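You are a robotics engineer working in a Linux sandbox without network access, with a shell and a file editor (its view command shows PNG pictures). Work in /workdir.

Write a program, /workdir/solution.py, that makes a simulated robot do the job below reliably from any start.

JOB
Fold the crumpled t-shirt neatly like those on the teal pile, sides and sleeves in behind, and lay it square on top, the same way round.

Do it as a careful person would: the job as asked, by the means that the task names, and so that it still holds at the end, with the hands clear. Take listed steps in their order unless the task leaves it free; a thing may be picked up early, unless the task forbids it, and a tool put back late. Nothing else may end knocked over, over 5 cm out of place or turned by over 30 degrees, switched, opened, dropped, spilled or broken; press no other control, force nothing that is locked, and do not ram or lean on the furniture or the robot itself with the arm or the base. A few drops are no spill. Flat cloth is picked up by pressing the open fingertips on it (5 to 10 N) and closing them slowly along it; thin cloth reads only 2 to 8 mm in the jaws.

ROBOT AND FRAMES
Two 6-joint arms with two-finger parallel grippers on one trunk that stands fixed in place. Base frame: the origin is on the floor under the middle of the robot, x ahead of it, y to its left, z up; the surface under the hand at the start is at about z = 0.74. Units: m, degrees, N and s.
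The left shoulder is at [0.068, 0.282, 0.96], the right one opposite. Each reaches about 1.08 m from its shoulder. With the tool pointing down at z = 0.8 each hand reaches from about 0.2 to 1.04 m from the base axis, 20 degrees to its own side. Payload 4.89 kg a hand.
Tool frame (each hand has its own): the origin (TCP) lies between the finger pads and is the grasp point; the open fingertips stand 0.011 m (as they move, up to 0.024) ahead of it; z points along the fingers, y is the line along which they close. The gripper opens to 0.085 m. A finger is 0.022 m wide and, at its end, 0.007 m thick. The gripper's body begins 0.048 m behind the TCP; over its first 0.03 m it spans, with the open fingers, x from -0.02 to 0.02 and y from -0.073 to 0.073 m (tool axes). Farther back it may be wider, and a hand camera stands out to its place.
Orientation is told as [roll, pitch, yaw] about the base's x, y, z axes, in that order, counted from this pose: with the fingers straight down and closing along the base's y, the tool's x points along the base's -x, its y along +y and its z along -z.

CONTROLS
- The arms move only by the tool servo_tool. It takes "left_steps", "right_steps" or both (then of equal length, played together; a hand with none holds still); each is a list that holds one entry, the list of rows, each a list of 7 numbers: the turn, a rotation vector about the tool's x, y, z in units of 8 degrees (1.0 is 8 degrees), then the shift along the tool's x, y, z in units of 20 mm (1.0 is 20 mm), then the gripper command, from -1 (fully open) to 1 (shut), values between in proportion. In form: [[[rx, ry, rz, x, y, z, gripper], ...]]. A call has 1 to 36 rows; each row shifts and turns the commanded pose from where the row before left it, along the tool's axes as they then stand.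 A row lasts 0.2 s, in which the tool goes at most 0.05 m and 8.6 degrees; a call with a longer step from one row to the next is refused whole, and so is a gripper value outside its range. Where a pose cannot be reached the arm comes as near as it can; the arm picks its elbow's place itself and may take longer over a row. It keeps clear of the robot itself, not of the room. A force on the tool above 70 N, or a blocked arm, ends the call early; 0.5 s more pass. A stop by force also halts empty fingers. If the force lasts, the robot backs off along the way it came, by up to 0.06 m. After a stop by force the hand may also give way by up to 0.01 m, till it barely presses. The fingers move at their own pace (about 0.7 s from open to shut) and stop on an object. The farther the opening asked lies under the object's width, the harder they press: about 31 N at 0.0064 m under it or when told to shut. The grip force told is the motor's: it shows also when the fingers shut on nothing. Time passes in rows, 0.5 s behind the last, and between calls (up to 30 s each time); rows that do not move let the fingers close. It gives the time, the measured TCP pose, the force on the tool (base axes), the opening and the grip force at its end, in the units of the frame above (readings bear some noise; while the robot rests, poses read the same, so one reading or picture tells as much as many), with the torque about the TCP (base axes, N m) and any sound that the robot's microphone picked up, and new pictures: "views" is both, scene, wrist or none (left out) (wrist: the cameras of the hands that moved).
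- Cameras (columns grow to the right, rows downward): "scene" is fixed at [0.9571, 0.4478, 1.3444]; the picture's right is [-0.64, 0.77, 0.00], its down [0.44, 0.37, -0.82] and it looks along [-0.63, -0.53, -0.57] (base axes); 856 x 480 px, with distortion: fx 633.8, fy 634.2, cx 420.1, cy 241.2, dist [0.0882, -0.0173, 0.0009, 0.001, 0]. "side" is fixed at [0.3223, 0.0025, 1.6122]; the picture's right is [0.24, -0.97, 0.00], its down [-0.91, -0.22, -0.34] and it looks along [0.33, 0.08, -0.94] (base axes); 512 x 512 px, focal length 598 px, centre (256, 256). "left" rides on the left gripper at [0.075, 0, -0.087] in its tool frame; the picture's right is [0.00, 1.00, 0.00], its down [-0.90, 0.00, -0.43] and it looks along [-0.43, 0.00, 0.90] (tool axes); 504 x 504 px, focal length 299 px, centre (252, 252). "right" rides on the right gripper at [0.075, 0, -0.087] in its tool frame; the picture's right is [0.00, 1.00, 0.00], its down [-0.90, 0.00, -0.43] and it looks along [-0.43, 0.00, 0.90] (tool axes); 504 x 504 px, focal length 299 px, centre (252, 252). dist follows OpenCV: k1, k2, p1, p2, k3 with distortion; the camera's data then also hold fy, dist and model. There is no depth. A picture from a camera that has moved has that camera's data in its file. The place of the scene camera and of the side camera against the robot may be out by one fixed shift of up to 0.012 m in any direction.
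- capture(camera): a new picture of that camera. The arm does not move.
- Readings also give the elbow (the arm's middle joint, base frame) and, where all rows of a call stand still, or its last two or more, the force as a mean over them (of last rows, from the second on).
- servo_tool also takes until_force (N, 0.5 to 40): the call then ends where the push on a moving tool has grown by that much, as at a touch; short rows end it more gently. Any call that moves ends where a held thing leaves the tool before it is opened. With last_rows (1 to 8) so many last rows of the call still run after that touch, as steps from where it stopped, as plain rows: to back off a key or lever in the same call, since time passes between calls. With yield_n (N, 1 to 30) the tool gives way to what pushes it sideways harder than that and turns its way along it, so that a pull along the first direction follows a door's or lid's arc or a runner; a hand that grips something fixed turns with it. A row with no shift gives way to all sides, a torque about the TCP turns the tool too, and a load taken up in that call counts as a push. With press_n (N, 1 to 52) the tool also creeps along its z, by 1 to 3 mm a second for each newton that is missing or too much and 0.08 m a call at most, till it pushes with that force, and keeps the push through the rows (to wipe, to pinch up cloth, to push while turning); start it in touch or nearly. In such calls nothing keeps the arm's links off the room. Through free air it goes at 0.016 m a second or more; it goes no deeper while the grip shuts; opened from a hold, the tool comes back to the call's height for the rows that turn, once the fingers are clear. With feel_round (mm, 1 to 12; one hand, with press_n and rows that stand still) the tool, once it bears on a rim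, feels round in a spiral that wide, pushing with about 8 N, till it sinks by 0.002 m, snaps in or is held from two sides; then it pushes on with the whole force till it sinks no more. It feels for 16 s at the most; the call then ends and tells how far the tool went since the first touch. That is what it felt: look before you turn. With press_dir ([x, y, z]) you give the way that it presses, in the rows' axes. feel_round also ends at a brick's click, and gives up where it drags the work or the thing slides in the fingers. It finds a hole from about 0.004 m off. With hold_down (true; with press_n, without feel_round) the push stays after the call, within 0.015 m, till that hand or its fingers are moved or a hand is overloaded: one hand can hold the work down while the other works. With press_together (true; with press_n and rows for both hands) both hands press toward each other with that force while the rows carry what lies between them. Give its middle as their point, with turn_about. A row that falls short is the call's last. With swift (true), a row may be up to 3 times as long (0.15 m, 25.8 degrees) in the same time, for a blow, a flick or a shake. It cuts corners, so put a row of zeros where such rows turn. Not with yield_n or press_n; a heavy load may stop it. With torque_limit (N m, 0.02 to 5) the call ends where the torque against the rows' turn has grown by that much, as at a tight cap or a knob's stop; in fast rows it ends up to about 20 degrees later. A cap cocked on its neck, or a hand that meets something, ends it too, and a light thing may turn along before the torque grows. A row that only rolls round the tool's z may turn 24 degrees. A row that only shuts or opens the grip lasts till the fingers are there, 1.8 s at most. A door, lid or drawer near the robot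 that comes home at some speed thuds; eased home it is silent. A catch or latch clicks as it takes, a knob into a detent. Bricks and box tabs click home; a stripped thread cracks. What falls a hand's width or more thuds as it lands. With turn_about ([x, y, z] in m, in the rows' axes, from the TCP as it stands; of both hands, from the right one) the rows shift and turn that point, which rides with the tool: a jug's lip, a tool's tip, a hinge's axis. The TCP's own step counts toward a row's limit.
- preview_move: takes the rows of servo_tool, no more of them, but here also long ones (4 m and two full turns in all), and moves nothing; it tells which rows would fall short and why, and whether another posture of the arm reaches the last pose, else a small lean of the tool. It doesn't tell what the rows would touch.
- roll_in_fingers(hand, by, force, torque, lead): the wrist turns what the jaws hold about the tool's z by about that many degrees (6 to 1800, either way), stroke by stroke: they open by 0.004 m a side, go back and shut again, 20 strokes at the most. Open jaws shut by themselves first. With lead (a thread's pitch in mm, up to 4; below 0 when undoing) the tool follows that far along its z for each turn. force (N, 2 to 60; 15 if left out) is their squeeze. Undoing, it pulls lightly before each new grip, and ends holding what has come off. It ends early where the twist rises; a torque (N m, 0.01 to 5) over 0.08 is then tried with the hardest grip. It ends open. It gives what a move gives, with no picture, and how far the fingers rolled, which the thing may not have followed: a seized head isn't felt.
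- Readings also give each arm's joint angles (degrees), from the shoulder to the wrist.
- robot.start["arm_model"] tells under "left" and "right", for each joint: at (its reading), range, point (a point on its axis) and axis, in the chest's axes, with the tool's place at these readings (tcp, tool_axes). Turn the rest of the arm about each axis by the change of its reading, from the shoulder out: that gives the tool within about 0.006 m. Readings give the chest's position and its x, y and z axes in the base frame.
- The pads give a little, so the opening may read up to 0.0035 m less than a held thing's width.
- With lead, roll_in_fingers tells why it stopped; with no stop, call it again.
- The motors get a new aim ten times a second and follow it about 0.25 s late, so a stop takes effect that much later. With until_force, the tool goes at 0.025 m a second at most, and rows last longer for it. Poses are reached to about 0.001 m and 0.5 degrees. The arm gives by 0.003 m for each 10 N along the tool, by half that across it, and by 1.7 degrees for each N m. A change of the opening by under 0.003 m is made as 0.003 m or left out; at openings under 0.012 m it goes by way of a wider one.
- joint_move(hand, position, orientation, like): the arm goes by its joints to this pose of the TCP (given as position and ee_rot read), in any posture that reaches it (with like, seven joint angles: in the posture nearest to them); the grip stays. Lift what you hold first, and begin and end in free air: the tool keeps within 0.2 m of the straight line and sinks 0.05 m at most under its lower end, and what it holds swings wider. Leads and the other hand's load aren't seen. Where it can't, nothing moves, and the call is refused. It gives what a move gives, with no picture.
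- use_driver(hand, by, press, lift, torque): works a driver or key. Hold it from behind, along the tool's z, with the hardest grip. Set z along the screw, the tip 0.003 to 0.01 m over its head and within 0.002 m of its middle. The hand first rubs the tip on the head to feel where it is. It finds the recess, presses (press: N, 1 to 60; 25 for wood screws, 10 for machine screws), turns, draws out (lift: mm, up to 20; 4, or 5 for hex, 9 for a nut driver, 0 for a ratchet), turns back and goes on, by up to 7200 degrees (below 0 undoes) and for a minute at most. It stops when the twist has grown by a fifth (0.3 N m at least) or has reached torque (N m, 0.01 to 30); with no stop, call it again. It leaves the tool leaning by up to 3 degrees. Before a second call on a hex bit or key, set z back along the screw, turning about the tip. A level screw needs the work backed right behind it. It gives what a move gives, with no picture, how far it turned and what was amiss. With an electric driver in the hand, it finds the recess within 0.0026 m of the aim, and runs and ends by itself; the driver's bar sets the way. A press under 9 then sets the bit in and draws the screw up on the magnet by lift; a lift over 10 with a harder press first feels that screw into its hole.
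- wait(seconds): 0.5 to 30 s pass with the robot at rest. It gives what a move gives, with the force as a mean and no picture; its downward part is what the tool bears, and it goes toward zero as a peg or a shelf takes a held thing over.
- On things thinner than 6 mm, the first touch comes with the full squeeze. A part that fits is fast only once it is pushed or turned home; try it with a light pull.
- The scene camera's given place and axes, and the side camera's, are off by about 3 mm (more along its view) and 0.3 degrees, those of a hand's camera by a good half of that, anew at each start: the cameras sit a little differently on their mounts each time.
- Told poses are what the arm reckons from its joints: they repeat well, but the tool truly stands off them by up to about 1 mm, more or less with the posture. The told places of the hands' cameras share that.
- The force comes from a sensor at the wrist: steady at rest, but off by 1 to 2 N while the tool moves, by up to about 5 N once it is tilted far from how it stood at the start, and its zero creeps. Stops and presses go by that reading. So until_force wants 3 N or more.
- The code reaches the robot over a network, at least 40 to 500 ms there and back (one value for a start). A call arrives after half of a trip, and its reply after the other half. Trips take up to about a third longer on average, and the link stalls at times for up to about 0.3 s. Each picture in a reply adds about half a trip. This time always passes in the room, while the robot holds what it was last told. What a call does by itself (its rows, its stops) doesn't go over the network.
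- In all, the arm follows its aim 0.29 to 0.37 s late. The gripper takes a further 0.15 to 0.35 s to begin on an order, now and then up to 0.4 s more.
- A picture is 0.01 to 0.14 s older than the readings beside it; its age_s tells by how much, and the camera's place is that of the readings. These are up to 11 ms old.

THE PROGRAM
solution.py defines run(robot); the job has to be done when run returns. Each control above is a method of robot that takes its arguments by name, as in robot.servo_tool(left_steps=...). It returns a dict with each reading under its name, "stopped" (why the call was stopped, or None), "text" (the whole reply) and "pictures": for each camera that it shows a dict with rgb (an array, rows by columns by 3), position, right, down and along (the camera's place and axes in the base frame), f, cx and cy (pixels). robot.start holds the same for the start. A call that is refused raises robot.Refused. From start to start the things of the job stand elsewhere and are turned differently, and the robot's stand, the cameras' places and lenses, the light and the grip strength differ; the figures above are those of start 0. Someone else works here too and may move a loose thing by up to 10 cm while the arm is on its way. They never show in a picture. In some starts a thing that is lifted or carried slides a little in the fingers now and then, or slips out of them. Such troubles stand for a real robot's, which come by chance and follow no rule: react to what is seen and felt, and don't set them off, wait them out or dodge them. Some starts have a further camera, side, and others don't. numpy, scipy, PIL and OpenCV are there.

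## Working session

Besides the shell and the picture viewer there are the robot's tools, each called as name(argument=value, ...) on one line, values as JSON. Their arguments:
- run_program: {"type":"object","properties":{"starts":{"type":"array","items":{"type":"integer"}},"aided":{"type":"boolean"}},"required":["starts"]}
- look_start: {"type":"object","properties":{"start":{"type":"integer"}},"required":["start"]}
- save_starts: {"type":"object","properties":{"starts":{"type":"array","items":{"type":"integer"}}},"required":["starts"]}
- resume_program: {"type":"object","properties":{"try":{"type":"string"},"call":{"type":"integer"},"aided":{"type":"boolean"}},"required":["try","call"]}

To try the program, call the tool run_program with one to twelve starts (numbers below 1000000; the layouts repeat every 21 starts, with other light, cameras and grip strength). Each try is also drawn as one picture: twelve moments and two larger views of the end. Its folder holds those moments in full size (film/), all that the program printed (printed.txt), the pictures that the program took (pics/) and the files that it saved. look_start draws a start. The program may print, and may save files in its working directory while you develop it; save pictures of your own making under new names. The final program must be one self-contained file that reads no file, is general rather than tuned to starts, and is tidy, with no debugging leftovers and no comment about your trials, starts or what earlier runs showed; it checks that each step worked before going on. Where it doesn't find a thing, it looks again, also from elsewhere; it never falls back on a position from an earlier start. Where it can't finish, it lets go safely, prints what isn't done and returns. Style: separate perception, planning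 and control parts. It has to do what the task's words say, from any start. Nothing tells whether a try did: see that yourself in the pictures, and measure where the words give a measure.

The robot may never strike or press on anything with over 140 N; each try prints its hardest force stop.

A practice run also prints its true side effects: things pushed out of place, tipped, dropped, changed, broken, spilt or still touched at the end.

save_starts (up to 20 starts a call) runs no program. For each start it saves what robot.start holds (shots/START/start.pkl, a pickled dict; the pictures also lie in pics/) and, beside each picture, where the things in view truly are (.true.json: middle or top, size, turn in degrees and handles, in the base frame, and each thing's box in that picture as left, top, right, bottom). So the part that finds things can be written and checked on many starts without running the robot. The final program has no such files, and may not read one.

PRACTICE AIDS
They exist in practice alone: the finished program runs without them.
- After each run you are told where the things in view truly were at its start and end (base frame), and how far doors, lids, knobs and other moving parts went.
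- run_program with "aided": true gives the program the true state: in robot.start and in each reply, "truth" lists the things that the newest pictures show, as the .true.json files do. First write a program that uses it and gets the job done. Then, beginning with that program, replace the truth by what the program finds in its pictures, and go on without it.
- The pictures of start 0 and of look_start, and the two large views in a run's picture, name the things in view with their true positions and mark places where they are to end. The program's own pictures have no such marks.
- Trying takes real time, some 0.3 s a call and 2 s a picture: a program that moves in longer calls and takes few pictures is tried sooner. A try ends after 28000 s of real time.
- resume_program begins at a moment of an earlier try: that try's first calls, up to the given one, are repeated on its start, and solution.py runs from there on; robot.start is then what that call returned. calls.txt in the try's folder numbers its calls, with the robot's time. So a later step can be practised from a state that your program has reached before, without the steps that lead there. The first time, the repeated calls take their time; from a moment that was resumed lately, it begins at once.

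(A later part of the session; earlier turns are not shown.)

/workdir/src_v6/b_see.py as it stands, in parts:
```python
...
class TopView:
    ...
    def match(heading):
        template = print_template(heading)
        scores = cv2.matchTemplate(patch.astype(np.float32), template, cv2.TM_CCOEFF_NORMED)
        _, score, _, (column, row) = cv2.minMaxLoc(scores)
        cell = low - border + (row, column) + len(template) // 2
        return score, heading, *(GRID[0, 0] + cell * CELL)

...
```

```bash
cd /workdir; cat src/e_job.py; cat src/z_dev.py tools/r1.py
```

```text
# ------------------------------------------------------------------------------------------------
# The job
# ------------------------------------------------------------------------------------------------

LOOK_Z = 1.28
SURVEY = [((0.66, 0.36), (0.66, -0.26)), ((0.85, 0.3), (0.85, -0.1)), ((0.45, 0.2), (0.45, -0.35))]
HEAP_AREA = 0.02            # the least that the shirt covers when all of it is on the table
CORNER_TO_CORNER = 0.47     # the least length of the shirt when it is drawn out by a corner
DIAGONAL = 0.54             # hands farther apart hold a sleeve and the opposite hem corner
MAX_STEPS = 24
MAX_ALARMS = 3              # if the shirt seems to move more often, the close-ups are not trusted
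DEEP_PINCH_GAP = 0.08
WITH_TUCKED_SIDE = 0.005    # the least that the jaws read with both the body and a tucked side in them
FOLDING_HEADINGS = (30, 45, 20)     # tried in turn


class Folding:
    def __init__(self, robot):
        self.room = Room()
        self.arms = Arms(robot, self.room)
        self.focus = None       # where the shirt is expected
        self.turn = {}          # for each hand, its yaw less the heading of what it holds
        self.corner = 90        # the heading of the corner by which the shirt is next shaken out
        self.headings = cycle(FOLDING_HEADINGS)
        self.steps = []         # those done since the shirt was last shaken out
        self.gains = {}         # each hand camera's white balance
        self.alarms = 0         # how often the shirt seemed to have moved

    # Looking

    def picture(self, hand):
        """A hand camera's newest picture, without its colour cast."""
        picture = self.arms.reply["pictures"][hand]
        return {**picture, "rgb": picture["rgb"] * self.gains.setdefault(hand, white_balance(picture))}

    def survey(self):
        """Find the pile, the shirt and the table's bounds."""
        for targets in SURVEY:
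            self.arms.move({hand: self.room.viewpoint(hand, target, LOOK_Z)
                            for hand, target in zip(HANDS, targets)}, gap=JAWS_OPEN, look=True)
            pictures = [self.picture(hand) for hand in ("right", "left")]
            self.room.pile = self.room.pile or find_pile(pictures[0]) or find_pile(pictures[1])
            if self.room.pile is None:
                continue
            shirt = max((Shirt(picture, self.room.pile) for picture in pictures), key=lambda seen: seen.area)
            if shirt.found:
                self.focus = shirt.middle
                self.room.near, self.room.far, self.room.left = find_table(pictures[1], shirt.middle)
                return
        raise StepFailed("the shirt or the pile was not found")

    def look(self):
        """Look at the whole shirt with the left hand, and at the pile with the right."""
        if self.focus is None:
            self.survey()
        for height in (LOOK_Z, LOOK_Z + 0.06):
            left = self.room.viewpoint("left", self.focus, height)
            x, y = self.room.pile.origin
            right = self.room.viewpoint("right", (x, min(y, left[1] - 0.28)), 1.15, left)
            self.arms.move({"left": left, "right": right}, gap=JAWS_OPEN, look=True)
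            self.room.pile = find_pile(self.picture("right"), self.room.pile) or self.room.pile
            shirt = Shirt(self.picture("left"), self.room.pile, self.room.near)
            if shirt.found:
                self.focus = (shirt.points.min(0) + shirt.points.max(0)) / 2
                if shirt.whole:
                    break
        return shirt

    def glance(self):
        """Look at the shirt with the right hand while the left holds it."""
        view = self.room.viewpoint("right", self.focus, LOOK_Z, self.arms.at("left"))
        self.arms.move({"right": view}, gap=JAWS_OPEN, look=True)
        shirt = Shirt(self.picture("right"), self.room.pile)
        if not shirt.found:
            raise StepFailed("the shirt is not in sight")
        return shirt

    # Handling

    def grasp(self, shirt, targets, gap=PINCH_GAP):
        """Pinch the shirt at a point for each hand, closing across the target frame's heading."""
        other = self.arms.at("left") if self.arms.holds("left") else None
        grips = self.room.pinching_pair(targets) if len(targets) == 2 else {
            hand: self.room.pinching(hand, target.origin, target.heading, other)[0] for hand, target in targets.items()}
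        above = {hand: shifted(grips[hand], up=0.1) if hand in grips else PARKED[hand]
                 for hand in HANDS if not self.arms.holds(hand)}
        self.arms.move(above, gap=gap, look=True)
        if self.alarms < MAX_ALARMS and any(shirt.has_moved(self.picture(hand), grips[hand][:2]) for hand in grips):
            self.alarms += 1
            raise StepFailed("the shirt has moved")
        self.arms.pinch(grips, gap)
        self.turn.update({hand: grips[hand][3] - targets[hand].heading for hand in grips})
        return grips

    def grasp_corner(self, shirt, hand, scores):
        """Pinch the corner with the highest score; the heading of what is held is out of the cloth."""
        tip = shirt.tip(scores - (self.room.from_pile(shirt.points) < 0.02))
        yaw = wrapped(tip.heading - 25, 180) + 25
        self.grasp(shirt, {hand: Frame(tip.at(0.019), yaw)})
        self.turn[hand] = wrapped(self.turn[hand] + yaw - tip.heading - 180)

    def holding(self, hand, point, z, heading, lean=(0.0, 0.0)):
        """The pose that has what a hand holds at a point and at this heading."""
        return pose(point, z, heading + self.turn[hand], lean)

    def follow(self, waypoints, speed=FAST, **options):
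        self.arms.move({hand: [waypoint[hand] for waypoint in waypoints] for hand in HANDS}, speed, **options)

    def trail(self):
        """Hang the shirt from the left hand and draw it out on the table."""
        lane = plan_trail(self.room)
        stations = [(-0.03, 1.34)] * 5 + [(-0.01, 1.275), (0.48, 0.83), (0.52, 0.77)]
        yaw = wrapped(lane.heading + self.turn["left"])
        here = self.arms.at("left")
        path = [shifted(here, up=max(0.0, 1.0 - here[2]))] + [pose(lane.at(ahead), z, yaw) for ahead, z in stations]
        self.follow([{"left": station, "right": PARKED["right"]} for station in path])
        self.focus = lane.at(0.14)
        return lane

    def hang_between_corners(self):
        """Stretch the shirt between the two held corners and lay it down, moving away from the robot."""
        hem = plan_spread(self.room)

        def pair(ahead, z, span):
            middle = min(0.0, 0.25 - span / 2)
            return {hand: pose(hem.at(ahead, middle + SIDE[hand] * span / 2), z,
                               wrapped(hem.heading + SIDE[hand] * 90 + self.turn[hand])) for hand in HANDS}

        loose = min(self.arms.spacing() - 0.01, 0.43)
        raised = {hand: shifted(self.arms.at(hand), up=0.15) for hand in HANDS}
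        self.follow([raised] + [pair(0.0, 1.22, loose)] * 3)
        span = self.arms.stretch(0.6) - 0.012
        run = self.room.run_ahead(hem, 0.24, 0.77, 0.34)
        stations = [(-0.03, 1.14)] * 4 + [(-0.02, 1.09), (run - 0.04, 1.125 - run), (run, 0.77)]
        self.follow([pair(ahead, z, span) for ahead, z in stations], STEADY)
        self.focus = hem.at(0.16)
        return hem, span

    def shake_out(self, shirt):
        """Go from corner to corner till the shirt hangs by its sleeves and lies with its hem to the robot.

        The left hand takes what should be a sleeve. Drawn out by it, the shirt has its other sleeve at
        the right of its far end. Laid down by a diagonal, it has the free sleeve nearest to the robot,
        on the side of the hand that holds the hem corner.
        """
        offsets = shirt.points - shirt.middle
        self.grasp_corner(shirt, "left", offsets @ unit(self.corner) + np.linalg.norm(offsets, axis=1))
        self.corner = 90
        lane = self.trail()
        shirt = self.glance()
        if distance(shirt.points, self.arms.at("left")[:2]).max() < CORNER_TO_CORNER:
            self.corner = lane.heading + 180
            self.arms.release(["left"])
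            return
        scores = shirt.points @ unit(lane.heading - 130)
        for _ in range(4):
            self.grasp_corner(shirt, "right", scores)
            hem, span = self.hang_between_corners()
            self.arms.release(["right"])
            shirt = self.glance()
            if shirt.hem(hem.heading):
                self.arms.release(["left"])
                return
            offsets = hem.to_local(shirt.points) - hem.to_local(self.arms.at("left")[:2])
            scores, nearness = np.linalg.norm(offsets, axis=1), -offsets[:, 0]
            if span > DIAGONAL and offsets[nearness.argmax(), 1] < -span / 2:
                scores = nearness
            elif span > DIAGONAL:
                self.arms.release(["left"])
                self.grasp_corner(shirt, "left", nearness)
        self.lay_aside()

    def spread(self, shirt):
        """Hang the shirt from its hem corners and lay it out flat, moving towards the robot.

        Where the hands can't go as far as the collar should lie, the spare length is laid in a pleat.
        """
        hem = shirt.hem(0)
        corners = dict(zip(("right", "left"), shirt.near_corners(hem.heading)))
        self.grasp(shirt, {hand: Frame(corner, hem.heading).moved(HEM_INSET, -SIDE[hand] * 0.02)
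                           for hand, corner in corners.items()})
        goal = plan_spread(self.room)

        def pair(ahead, z, span):
            return {hand: self.holding(hand, goal.at(ahead, SIDE[hand] * span / 2), z, goal.heading)
                    for hand in HANDS}

        loose = self.arms.spacing() - PINCH_GAP
        self.follow([pair(0.05, 0.86, loose), pair(0.24, HANG_Z + 0.05, loose)])
        span = self.arms.stretch(loose + 0.08) - 0.01
        run = self.room.run_ahead(goal, span / 2, HANG_Z + 0.02, LENGTH + 0.02)
        stations = [(run, HANG_Z + 0.04)] * 5 + [(run - 0.005, HANG_Z)]
        pleat = (LENGTH + 0.02 - run) / 2
        if pleat > 0.01:
            turning = HANG_Z - (run - 0.065)
            stations += [(0.06, turning), (0.06 + pleat, turning - pleat)]
        stations += [(0.05, TABLE_Z + 0.035), (HEM_INSET, TABLE_Z + 0.016)]
        down = {hand: self.room.pinching(hand, goal.at(HEM_INSET, SIDE[hand] * span / 2), goal.heading)[0]
                for hand in HANDS}
        self.follow([pair(ahead, z, span) for ahead, z in stations] + [down], STEADY)
        self.arms.unpinch(HANDS, 1.1 * PINCH_GAP)
        self.focus = goal.at(run / 2)
        self.corner = goal.heading - 55

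    def grasp_side(self, shirt, side, at_hem):
        """Pinch a side's fold line at the shoulder and at the hem; gives the frame of that line at the hem."""
        outline = shirt.outline
        top = outline.mark.moved(SHOULDER, SIDE[side] * SIDE_HOLD[side])
        foot = outline.mark.moved(outline.hem_at(at_hem) + HEM_HOLD, at_hem)
        self.grasp(shirt, {"left": top, "right": foot})
        return Frame(foot.origin, heading_of(top.origin - foot.origin)).moved(-HEM_HOLD)

    def side_line(self, frame, span, lefts, z):
        """The right hand near the hem and the left one at the shoulder, each so far left in a frame."""
        shoulder, hem = np.broadcast_to(lefts, 2)
        ahead = HEM_HOLD + np.sqrt(span ** 2 - (shoulder - hem) ** 2)
        return {"left": self.holding("left", frame.at(ahead, shoulder), TABLE_Z + z, frame.heading),
                "right": self.holding("right", frame.at(HEM_HOLD, hem), TABLE_Z + z, frame.heading)}

    def tuck_right(self, shirt):
        """Hang the shirt from its right fold line and lay it down over the trailing side and sleeve."""
        hem_middle = (shirt.outline.hem_width("left") - shirt.outline.hem_width("right")) / 2
        line = self.grasp_side(shirt, "right", hem_middle - SIDE_FOLD_AT_HEM)
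        goal = plan_folding(self.room, next(self.headings))
        raised = {hand: shifted(self.arms.at(hand), 0.02 * line.left, 0.05) for hand in HANDS}
        span = max(self.arms.spacing(), SHOULDER_HOLD - HEM_HOLD) + 0.007
        midway = Frame((line.origin + goal.origin) / 2, (line.heading + goal.heading) / 2)
        stations = [(0.1, 0.38)] + [(LAYING_START, 0.37)] * 4
        stations += [(LAYING_START, 0.335), (0.195, 0.255), (-0.045, 0.03), (0.016 - SIDE_FOLD, 0.014)]
        self.follow([raised, self.side_line(midway, span - 0.015, 0.02, 0.2)]
                    + [self.side_line(goal, span, *station) for station in stations], STEADY)
        self.arms.release(HANDS, 0.02, -0.025 * goal.left)
        self.focus = goal.at(LENGTH / 2, 0.06)

    def tuck_left(self, shirt):
        """Lift the left fold line over the body and lower it outwards over the trailing side and sleeve."""
        line = self.grasp_side(shirt, "left", 2 * SIDE_FOLD_AT_HEM - shirt.outline.hem_width("right"))
        span = self.arms.spacing() + 0.003
        stations = [(-0.02, 0.04)] + [(-0.165, 0.168)] * 3 + [(-0.15, 0.135), (-0.03, 0.03), (0.0, 0.014)]
        self.follow([self.side_line(line, span, *station) for station in stations], STEADY)
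        self.arms.release(HANDS, 0.02, 0.025 * line.left)
        self.focus = line.at(LENGTH / 2, -SIDE_FOLD)

    def draw_nearer(self, shirt):
        """Draw the shirt lengthwise by its hem, till both hands reach its middle with ease."""
        fold = shirt.outline.cross_fold()
        hem = fold.moved(CROSS_FOLD - shirt.outline.length + HEM_HOLD)
        grip = self.grasp(shirt, {"right": hem})["right"]
        way = -(plan_drawing(self.room, fold) + 0.015) * fold.ahead
        self.arms.move({"right": [shifted(grip, 0.1 * way, 0.006), shifted(grip, way, 0.004)]}, SLOW)
        self.arms.release(["right"])
        self.focus = self.focus + way / 2

    def stack(self, shirt):
        """Lift the shirt across its middle and lay it on the pile, so that the hem half goes under.

        The pinch is deep and takes the tucked sides with it, which keeps them from falling open.
        """
        fold = shirt.outline.cross_fold()
        grips = self.grasp(shirt, cross_fold_holds(fold), DEEP_PINCH_GAP)
        if not all(self.arms.holds(hand, WITH_TUCKED_SIDE) for hand in HANDS):
            self.arms.unpinch(HANDS, DEEP_PINCH_GAP)
            raise StepFailed("a pinch missed the tucked side")
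        taut = {hand: shifted(grip, SIDE[hand] * 0.003 * fold.left) for hand, grip in grips.items()}

        def over(frame, ahead, z):
            return {hand: carried(taut[hand], fold, frame.moved(ahead), PILE_Z + z) for hand in HANDS}

        peel = [over(fold, *station) for station in ((0.005, -0.01), (0.15, 0.15), (0.15, 0.25))]
        self.follow(peel + [over(self.room.pile, 0.13, 0.255)] * 3, STEADY, look=True)
        for hand in HANDS:
            seen = find_pile(self.picture(hand), self.room.pile, jaws_open=False)
            if seen and distance(seen.origin, self.room.pile.origin) > 0.015:
                self.room.pile = seen
        layings = plan_laying(self.room, taut, fold)
        self.arms.move(next(filter(self.arms.reaches, layings), layings[0]), SLOW)
        with suppress(StepFailed):
            self.arms.release(HANDS, 0.022, -STROKE * self.room.pile.ahead, 0.013)
        self.inspect()

    def inspect(self):
        """Look at the pile from above and judge the shirt on it."""
        view = self.room.viewpoint("right", self.room.pile.origin, 1.15, PARKED["left"])
        self.arms.move({"left": PARKED["left"], "right": view}, gap=JAWS_OPEN, look=True)
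        fault = stack_fault(self.picture("right"), self.room.pile)
        if fault:
            raise StepFailed(f"the shirt is on the pile, but {fault}")

    def take_off(self, _shirt):
        """Take a badly laid shirt off the pile and draw it out on the table."""
        pile = self.room.pile
        aside = shifted(PARKED["right"], (0, min(0.0, pile.origin[1] + 0.15)))
        grip = self.room.pinching("left", pile.at(0.06, 0.06), pile.heading, aside, STACK_Z - 0.004)[0]
        self.arms.move({"left": shifted(grip, up=0.1), "right": aside}, gap=PINCH_GAP)
        self.arms.pinch({"left": grip}, 1.5 * PINCH_GAP)
        self.turn["left"] = 0
        self.lay_aside()

    def lay_aside(self):
        """Draw the shirt out by the left hand and let it go, so that a corner lies at its far end."""
        self.corner = self.trail().heading + 180
        self.arms.release(["left"])

    def put_down(self):
        """Bring what is still in the air back to the free part of the table, and let go."""
        lifted = [hand for hand in HANDS if self.arms.holds(hand) and self.arms.at(hand)[2] > PILE_Z]
        with suppress(StepFailed):
            if "left" in lifted:
                self.arms.release(["right"])
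                self.lay_aside()
            elif lifted:
                lane = plan_trail(self.room)
                self.focus = lane.at(0.1)
                self.follow([{"left": pose(lane.at(0.5), 1.05), "right": pose(lane.at(0.06), z, self.arms.yaw["right"])}
                             for z in (1.25, 1.25, 0.8)])
        self.arms.let_go()

    # Deciding

    def next_step(self, shirt):
        """The step that the shirt's state calls for."""
        if self.stack in self.steps and shirt.area < HEAP_AREA:
            return self.take_off
        if not shirt.found:
            self.focus = None
            raise StepFailed("the shirt is not in sight")
        outline = shirt.outline
        steps = []
        if outline and outline.spread_out and -30 < outline.mark.heading < 100:
            self.corner = outline.mark.heading + 55
            if outline.full_length and outline.is_strip():
                too_far = plan_drawing(self.room, outline.cross_fold()) > 0.015
                steps.append(self.draw_nearer if too_far else self.stack)
            elif outline.full_length and outline.is_tucked("right") and outline.is_open("left"):
                steps.append(self.tuck_left)
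            elif outline.is_open("right"):
                steps.append(self.tuck_right)
        face_down = not outline and self.spread in self.steps
        if shirt.hem(0) and not face_down:
            steps.append(self.spread)
        return next((step for step in steps if self.steps.count(step) < 3), self.shake_out)

    def work(self):
        """Do step after step till the shirt lies folded on the pile; gives whether it does."""
        for _ in range(MAX_STEPS):
            try:
                shirt = self.look()
                step = self.next_step(shirt)
                self.steps = [] if step == self.shake_out else self.steps + [step]
                step(shirt)
                if step == self.stack:
                    return True
            except StepFailed as failure:
                print(f"A step did not work: {failure}.")
                self.put_down()
        return False


def run(robot):
    if Folding(robot).work():
        print("The t-shirt lies folded on the pile.")
    else:
        print("Not done: the t-shirt does not lie folded on the pile.")
import time
class Spy:
    def __init__(s,robot):
        s.r=robot; s.start=robot.start; s.Refused=robot.Refused; s.n=0; s.t0=time.time(); s.truth=robot.start.get('truth')
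    def __getattr__(s,name):
        def call(**k):
            r=getattr(s.r,name)(**k); s.n+=1
            import sys; f=sys._getframe(1); names=[]
            while f and f.f_code.co_name!='run': names.append(f.f_code.co_name); f=f.f_back
            tag='/'.join(n for n in names[::-1] if n not in('servo','move','follow'))
            if 'left_position' in r:
                print(f"[{s.n}] {tag} t={r['t']} real={time.time()-s.t0:.0f}",' | '.join(f"{h[0]} {np.round(r[h+'_position'],3).tolist()} {np.round(r[h+'_ee_rot']).astype(int).tolist()} F{np.linalg.norm(r[h+'_force']):.0f} g{r[h+'_finger_gap']*1000:.1f}" for h in HANDS),(r['stopped'] or '')[:90],*['REACH '+l[l.find('row'):][:200] for l in r['text'].split('\n') if 'out of reach' in l],flush=True)
            return r
        return call
def fs(f): return None if f is None else (f.origin.round(3).tolist(),round(float(f.heading),1))
def tell(job,s):
    print('SHIRT area',round(s.area,3),'whole',s.whole,'mark',fs(s.mark),'hem',fs(s.hem(0)),'corners',np.round(s.near_corners(0),3).tolist(),'pile',fs(job.room.pile),flush=True)
    o=s.outline
    if o and len(o.aheads)>3: print('  OUTLINE collar %.3f length %.3f spread %s'%(o.collar,o.length,o.spread_out),*['| %s print %.3f hem %.3f min %.3f out %.3f tucked %s'%(h,o.edge(h)(0),o.edge(h)(-o.length),o.widths[h].min(),np.max(SIDE[h]*o.local[:,1]-o.edge(h)(o.local[:,0])),o.is_tucked(h)) for h in HANDS],flush=True)
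    return s
_look=Folding.look; _next=Folding.next_step; _pf=plan_folding; _fp=find_pile; _sf=stack_fault; _run=run; _pd=plan_drawing
def look(self):
    s=_look(self); r=self.room
    if not self.steps: print('ROOM %.3f %.3f %.3f'%(r.near,r.far,r.left))
    return tell(self,s) if s.found else s
def next_step(self,s):
    step=_next(self,s); print('STEP',step.__name__,'draw %.2f'%_pd(self.room,s.outline.cross_fold()) if step==self.draw_nearer else ''); return step
Folding.look=look; Folding.next_step=next_step
LAST=[None]
def plan_folding(room,preferred):
    f=LAST[0]=_pf(room,preferred); print('PLAN',fs(f)); return f
def find_pile(p,near=None,jaws_open=True):
    f=_fp(p,near,jaws_open)
    if not jaws_open: print('HOVER',fs(f))
    return f
def stack_fault(picture,pile):
    v=TopView(picture,STACK_Z); reg=distance(GRID,pile.origin)<0.3; m=find_print(v,reg); L=pile.to_local(GRID[v.cloth&reg]); fault=_sf(picture,pile)
    W=[L[abs(L[:,0]-a)<0.004,1] for a in (-0.1,-0.05,0,0.05,0.085)]
    print('INSPECT',fault is None,'pile',fs(pile),'print',None if m is None else ((pile.to_local(m.origin)-PILE_PRINT).round(3).tolist(),round(m.heading-pile.heading,1)),'extent',L.min(0).round(3),L.max(0).round(3),fault)
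    print('WIDTHS',[(round(float(w.max()),3),round(float(w.min()),3),round(float(np.ptp(w)),3)) for w in W if len(w)])
    return None if KEEP else fault
KEEP=False; MAX_STEPS=13
def run(robot):
    _run(Spy(robot)); print('.'*1500)
```

```bash
cd /workdir; ls runs | tail -50 | tr '\n' ' '; cat > tools/spans.py <<'E'
import sys,re,glob,numpy as np
for run in sys.argv[1:]:
  for d in sorted(glob.glob(f'runs/{run}_*')):
    try: L=open(d+'/printed.txt').read().split('\n')
    except: continue
    out=[]
    for l in L:
        if l.startswith('STEP'): out.append(l.split()[1][:8])
        m=re.match(r'\[(\d+)\] (\S+) t=',l)
        if m and 'hang_between_corners/stretch' in m[2]:
            P=re.findall(r'[lr] \[([^\]]*)\]',l); P=[np.array(eval(p)) for p in P]
            out.append('%.3f'%np.linalg.norm(P[0]-P[1]))
        if m and m[2].endswith('shake_out/grasp_corner/grasp/pinch/press'):
            pass
        if l.startswith('A step'): out.append('!'+l[21:45])
    print(d[5:],' '.join(out))
E
python3 tools/spans.py 027 028 029 030 031
```

```text
016_start11 016_start2 016_start6 016_start7 016_start8 017_start13 017_start17 017_start2 017_start4 017_start6 017_start8 018_start13 019_start4 020_start4 021_start13 022_start13 023_start13 024_start4 025_start13 026_start13 026_start17 026_start2 026_start20 026_start6 026_start8 027_start11 027_start15 027_start2 027_start5 027_start7 027_start9 028_start11 029_start10 029_start14 029_start19 029_start2 029_start4 029_start7 031_start21 031_start22 031_start23 031_start24 031_start25 031_start27 031_start31 031_start33 031_start37 031_start38 031_start39 031_start40 027_start11 shake_ou 0.532 spread tuck_rig tuck_lef stack
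027_start15 shake_ou 0.522 spread tuck_rig tuck_lef stack
027_start2 shake_ou 0.522 spread tuck_rig tuck_lef stack !the shirt is on the pile take_off !the left hand holds no c !the shirt is not in sigh !the shirt or the pile wa !the shirt or the pile wa !the shirt or the pile wa !the shirt or the pile wa !the shirt or the pile wa !the shirt or the pile wa
027_start5 shake_ou 0.515 spread tuck_rig tuck_lef stack
027_start7 shake_ou 0.499 spread tuck_rig tuck_lef stack
027_start9 shake_ou 0.542 spread tuck_rig tuck_lef stack
028_start11 
029_start10 shake_ou !the shirt has moved. shake_ou !the shirt has moved. shake_ou !the shirt has moved. shake_ou !the shirt has moved. shake_ou !the shirt has moved. shake_ou !the shirt has moved. shake_ou !the shirt has moved. shake_ou 0.513 !the shirt has moved. shake_ou !the shirt has moved. shake_ou 0.514 !the shirt has moved. shake_ou 0.519 spread tuck_rig !the shirt has moved. tuck_rig !the shirt has moved. tuck_rig !the shirt has moved. shake_ou !the shirt has moved. shake_ou !the shirt has moved.
029_start14 shake_ou 0.527 spread tuck_rig tuck_lef draw_nea stack !the shirt is on the pile take_off shake_ou shake_ou 0.505 0.539 0.591 0.532 spread tuck_rig tuck_lef draw_nea stack
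029_start19 shake_ou 0.527 0.538 0.568 0.528 spread tuck_rig tuck_lef stack !the shirt is on the pile take_off shake_ou 0.555 0.520 0.524 spread shake_ou 0.516 0.544 0.544 0.544 shake_ou 0.581 0.516 0.572 0.461 shake_ou 0.543 0.553 0.448 spread tuck_rig tuck_lef shake_ou 0.471 0.530 0.526 0.516 shake_ou 0.567 0.491 0.585 0.522 spread
029_start2 shake_ou 0.503 spread tuck_rig tuck_lef stack !the shirt is on the pile take_off shake_ou !the shirt has moved. shake_ou !the shirt has moved. shake_ou !the shirt has moved. shake_ou !the shirt has moved. shake_ou !the shirt has moved. shake_ou !the shirt has moved. shake_ou !the shirt has moved. shake_ou !the shirt has moved. shake_ou !the shirt has moved. shake_ou !the shirt has moved. shake_ou !the shirt has moved.
029_start4 shake_ou 0.535 spread tuck_rig tuck_lef draw_nea stack !the shirt is on the pile take_off shake_ou shake_ou shake_ou shake_ou 0.509 shake_ou 0.554 !the right hand fell shor shake_ou 0.564 0.430 0.561 !the right hand fell shor shake_ou shake_ou 0.573 !the right hand fell shor shake_ou 0.586 !the right hand fell shor shake_ou 0.578 !the right hand fell shor
029_start7 shake_ou 0.534 spread tuck_rig tuck_lef stack !the shirt is on the pile take_off shake_ou shake_ou 0.475 spread tuck_rig tuck_lef stack
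031_start21 shake_ou 0.505 spread tuck_rig tuck_lef stack
031_start22 shake_ou 0.519 0.538 0.582 0.504 spread tuck_rig tuck_lef draw_nea stack !a pinch missed the tucke stack !a pinch missed the tucke stack !a pinch missed the tucke shake_ou 0.474 0.498 0.506 0.531 shake_ou 0.490 0.502 0.507 0.508 shake_ou 0.502 0.536 0.522 spread shake_ou 0.513 0.522 0.528 0.557
031_start23 shake_ou 0.544 spread tuck_rig tuck_lef stack
031_start24 shake_ou 0.530 spread tuck_rig tuck_lef draw_nea stack
031_start25 shake_ou 0.527 spread tuck_rig tuck_lef draw_nea stack
031_start27 shake_ou 0.523 spread tuck_rig tuck_lef draw_nea stack
031_start31 shake_ou 0.504 spread tuck_rig tuck_lef stack
031_start33 shake_ou 0.511 spread tuck_rig tuck_lef stack
031_start37 shake_ou 0.525 spread tuck_rig tuck_lef draw_nea stack
031_start38 shake_ou 0.523 spread tuck_rig tuck_lef draw_nea stack
031_start39 shake_ou 0.517 spread tuck_rig tuck_lef stack
031_start40 shake_ou 0.483 0.532 0.554 0.529 spread tuck_rig tuck_lef stack
```

```bash
cd /workdir; for d in runs/031_* runs/027_* runs/029_*; do echo -n "$d: "; grep -E 'work/(stack|tuck_right|tuck_left|spread)/(grasp_side/)?grasp/pinch/press' $d/printed.txt | sed -E 's/^\[([0-9]+)\] work\/([a-z_]+).* g([0-9.]+) \|.* g([0-9.]+).*/\2[\1] \3 \4;/' | tr '\n' ' '; echo; done; grep -v '^\[' runs/031_start22/printed.txt | head -50; cat tools/xs.py tools/x1.py
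```

```text
runs/031_start21: spread[21] 3.2 3.5; tuck_right[30] 3.2 3.5; tuck_left[37] 3.5 3.2; stack[43] 6.6 8.0; 
runs/031_start22: spread[45] 4.6 3.2; tuck_right[54] 3.2 3.2; tuck_left[61] 4.6 2.8; stack[73] 3.8 6.6; stack[84] 4.9 8.0; stack[95] 3.8 8.0; spread[224] 3.5 3.5; 
runs/031_start23: spread[21] 3.7 3.2; tuck_right[30] 3.7 3.7; tuck_left[37] 3.9 3.7; stack[43] 7.6 7.1; 
runs/031_start24: spread[21] 3.6 4.4; tuck_right[31] 3.1 3.1; tuck_left[38] 4.4 3.6; stack[50] 7.3 6.8; 
runs/031_start25: spread[21] 3.2 3.6; tuck_right[30] 3.2 3.6; tuck_left[37] 4.0 3.2; stack[49] 7.6 8.0; 
runs/031_start27: spread[21] 3.4 3.4; tuck_right[30] 3.4 3.4; tuck_left[37] 3.4 3.4; stack[49] 8.4 6.8; 
runs/031_start31: spread[21] 3.0 3.4; tuck_right[30] 7.2 3.4; tuck_left[37] 4.2 4.6; stack[43] 8.0 6.8; 
runs/031_start33: spread[21] 3.6 4.0; tuck_right[30] 3.6 3.6; tuck_left[37] 4.0 3.2; stack[43] 6.8 7.2; 
runs/031_start37: spread[21] 4.0 3.5; tuck_right[31] 4.0 3.5; tuck_left[38] 4.0 3.5; stack[50] 8.3 7.2; 
runs/031_start38: spread[21] 4.1 3.7; tuck_right[30] 3.7 3.3; tuck_left[37] 3.7 4.8; stack[49] 7.8 8.9; 
runs/031_start39: spread[21] 4.1 3.7; tuck_right[30] 3.7 3.7; tuck_left[37] 4.1 4.1; stack[43] 7.0 7.8; 
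runs/031_start40: spread[45] 3.5 3.5; tuck_right[54] 3.5 4.0; tuck_left[61] 3.5 4.0; stack[67] 8.3 6.4; 
runs/027_start11: spread[21] 3.6 4.3; tuck_right[30] 4.1 4.8; tuck_left[37] 3.6 4.1; stack[43] 8.4 8.0; 
runs/027_start15: spread[21] 3.9 3.9; tuck_right[30] 3.9 3.6; tuck_left[37] 3.6 3.9; stack[43] 8.1 8.1; 
runs/027_start2: spread[21] 3.2 3.6; tuck_right[30] 3.6 3.2; tuck_left[37] 4.0 3.6; stack[43] 6.8 7.6; 
runs/027_start5: spread[21] 3.4 3.4; tuck_right[30] 3.0 3.4; tuck_left[37] 4.2 3.4; stack[43] 7.6 7.6; 
runs/027_start7: spread[21] 4.0 3.6; tuck_right[30] 3.6 3.2; tuck_left[37] 4.0 4.0; stack[43] 7.2 6.8; 
runs/027_start9: spread[21] 3.8 3.5; tuck_right[30] 4.9 5.9; tuck_left[37] 3.5 8.4; stack[43] 8.0 7.3; 
runs/029_start10: spread[175] 5.2 4.0; 
runs/029_start14: spread[21] 3.7 3.7; tuck_right[30] 4.0 4.0; tuck_left[37] 3.7 4.0; stack[49] 7.7 8.1; spread[121] 4.3 3.7; tuck_right[130] 3.1 4.0; tuck_left[137] 4.7 7.7; stack[149] 8.4 8.1; 
runs/029_start19: spread[45] 4.1 3.6; tuck_right[54] 4.1 4.3; tuck_left[61] 4.1 3.6; stack[67] 6.7 7.7; spread[126] 4.8 3.6; spread[261] 3.6 4.3; tuck_right[270] 4.1 3.6; tuck_left[277] 4.1 3.6; spread[370] 4.1 4.1; 
runs/029_start2: spread[21] 3.6 3.6; tuck_right[30] 3.2 3.6; tuck_left[37] 3.6 3.2; stack[43] 6.8 7.6; 
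runs/029_start4: spread[21] 4.0 4.0; tuck_right[30] 4.0 4.0; tuck_left[37] 3.1 3.7; stack[49] 7.7 7.1; 
runs/029_start7: spread[21] 3.2 3.6; tuck_right[30] 3.2 3.2; tuck_left[37] 4.0 2.8; stack[43] 6.4 7.2; spread[91] 3.6 4.0; tuck_right[100] 3.2 3.6; tuck_left[107] 3.6 4.0; stack[113] 6.8 6.0; 
ROOM 0.536 1.296 0.878
SHIRT area 0.034 whole True mark None hem None corners [[0.736, 0.274], [0.79, 0.414]] pile ([0.719, -0.076], -2.0)
STEP shake_out 
ROOM 0.536 1.296 0.878
SHIRT area 0.12 whole True mark None hem ([0.595, 0.301], -8.0) corners [[0.572, 0.138], [0.612, 0.458]] pile ([0.719, -0.076], -2.0)
STEP spread 
SHIRT area 0.137 whole True mark ([0.844, 0.31], 2.5) hem None corners [[0.552, 0.16], [0.526, 0.428]] pile ([0.719, -0.076], -2.0)
  OUTLINE collar 0.120 length 0.309 spread True | left print 0.195 hem 0.143 min 0.146 out 0.006 tucked False | right print 0.183 hem 0.138 min 0.146 out 0.011 tucked False
STEP tuck_right 
PLAN ([0.606, 0.154], 25.0)
SHIRT area 0.125 whole True mark ([0.926, 0.294], 24.0) hem None corners [[0.64, 0.066], [0.574, 0.318]] pile ([0.719, -0.076], -2.0)
  OUTLINE collar 0.117 length 0.353 spread True | left print 0.227 hem 0.134 min 0.147 out 0.028 tucked False | right print 0.091 hem 0.097 min 0.090 out 0.002 tucked True
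STEP tuck_left 
SHIRT area 0.082 whole True mark ([0.932, 0.31], 25.5) hem None corners [[0.648, 0.074], [0.574, 0.238]] pile ([0.719, -0.076], -2.0)
  OUTLINE collar 0.110 length 0.359 spread True | left print 0.090 hem 0.092 min 0.084 out 0.010 tucked True | right print 0.080 hem 0.096 min 0.080 out 0.002 tucked True
STEP draw_nearer draw 0.09
SHIRT area 0.078 whole True mark ([0.84, 0.266], 25.5) hem None corners [[0.56, 0.034], [0.536, 0.212]] pile ([0.719, -0.076], -2.0)
  OUTLINE collar 0.116 length 0.349 spread True | left print 0.090 hem 0.085 min 0.084 out 0.006 tucked True | right print 0.082 hem 0.090 min 0.082 out 0.002 tucked True
STEP stack 
A step did not work: a pinch missed the tucked side.
SHIRT area 0.077 whole True mark ([0.83, 0.258], 29.0) hem None corners [[0.58, 0.026], [0.538, 0.218]] pile ([0.719, -0.076], -2.0)
  OUTLINE collar 0.115 length 0.331 spread True | left print 0.093 hem 0.111 min 0.092 out 0.007 tucked True | right print 0.081 hem 0.074 min 0.071 out 0.009 tucked True
STEP stack 
A step did not work: a pinch missed the tucked side.
SHIRT area 0.075 whole True mark ([0.822, 0.252], 26.0) hem None corners [[0.584, 0.032], [0.536, 0.218]] pile ([0.719, -0.076], -2.0)
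  OUTLINE collar 0.115 length 0.316 spread True | left print 0.092 hem 0.102 min 0.089 out 0.008 tucked True | right print 0.082 hem 0.087 min 0.078 out 0.006 tucked True
STEP stack 
A step did not work: a pinch missed the tucked side.
SHIRT area 0.074 whole True mark ([0.82, 0.25], 25.5) hem None corners [[0.584, 0.038], [0.534, 0.22]] pile ([0.719, -0.076], -2.0)
  OUTLINE collar 0.115 length 0.306 spread True | left print 0.091 hem 0.102 min 0.088 out 0.011 tucked True | right print 0.081 hem 0.090 min 0.077 out 0.006 tucked True
STEP shake_out 
ROOM 0.536 1.296 0.878
SHIRT area 0.063 whole True mark None hem None corners [[0.664, 0.164], [0.636, 0.302]] pile ([0.719, -0.076], -2.0)
STEP shake_out 
ROOM 0.536 1.296 0.878
SHIRT area 0.054 whole True mark None hem None corners [[0.634, 0.204], [0.686, 0.282]] pile ([0.719, -0.076], -2.0)
STEP shake_out 
ROOM 0.536 1.296 0.878
SHIRT area 0.087 whole True mark None hem ([0.71, 0.34], -6.8) corners [[0.688, 0.156], [0.728, 0.52]] pile ([0.719, -0.076], -2.0)
STEP spread 
SHIRT area 0.151 whole True mark ([0.764, 0.394], 69.5) hem None corners [[0.546, 0.096], [0.538, 0.488]] pile ([0.719, -0.076], -2.0)
  OUTLINE collar 0.120 length 0.329 spread False | left print 0.226 hem 0.097 min 0.125 out 0.022 tucked False | right print 0.228 hem 0.142 min 0.153 out 0.031 tucked False
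STEP shake_out 
Not done: the t-shirt does not lie folded on the pile.
............................................................................................................................................................................................................................................................................................................................................................................................................................................................................................................................................................................................................................................................................................................................................................................................................................................................................................................................................................................................................................................................................................................................................................................................................................................................................................................................................................................................................................................................................................................................................................
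# experiment helpers for resumed runs
ROOMS={11:(0.374,0.942,0.626,(0.516,-0.324),15.),2:(0.374,1.042,0.626,(0.51,-0.363),20.)}
def resumed(robot,k):
    spy=Spy(robot); job=Folding(spy); r=job.room; r.near,r.far,r.left=ROOMS[k][:3]; r.pile=Frame(*ROOMS[k][3:])
    return spy,job
def run(robot):
    spy,job=resumed(robot,11); spy.capture(camera='side')
    job.arms.release(HANDS,0.022,-0.03*job.room.pile.ahead,0.018)
    with suppress(StepFailed): job.inspect()
    print('.'*1500)
```

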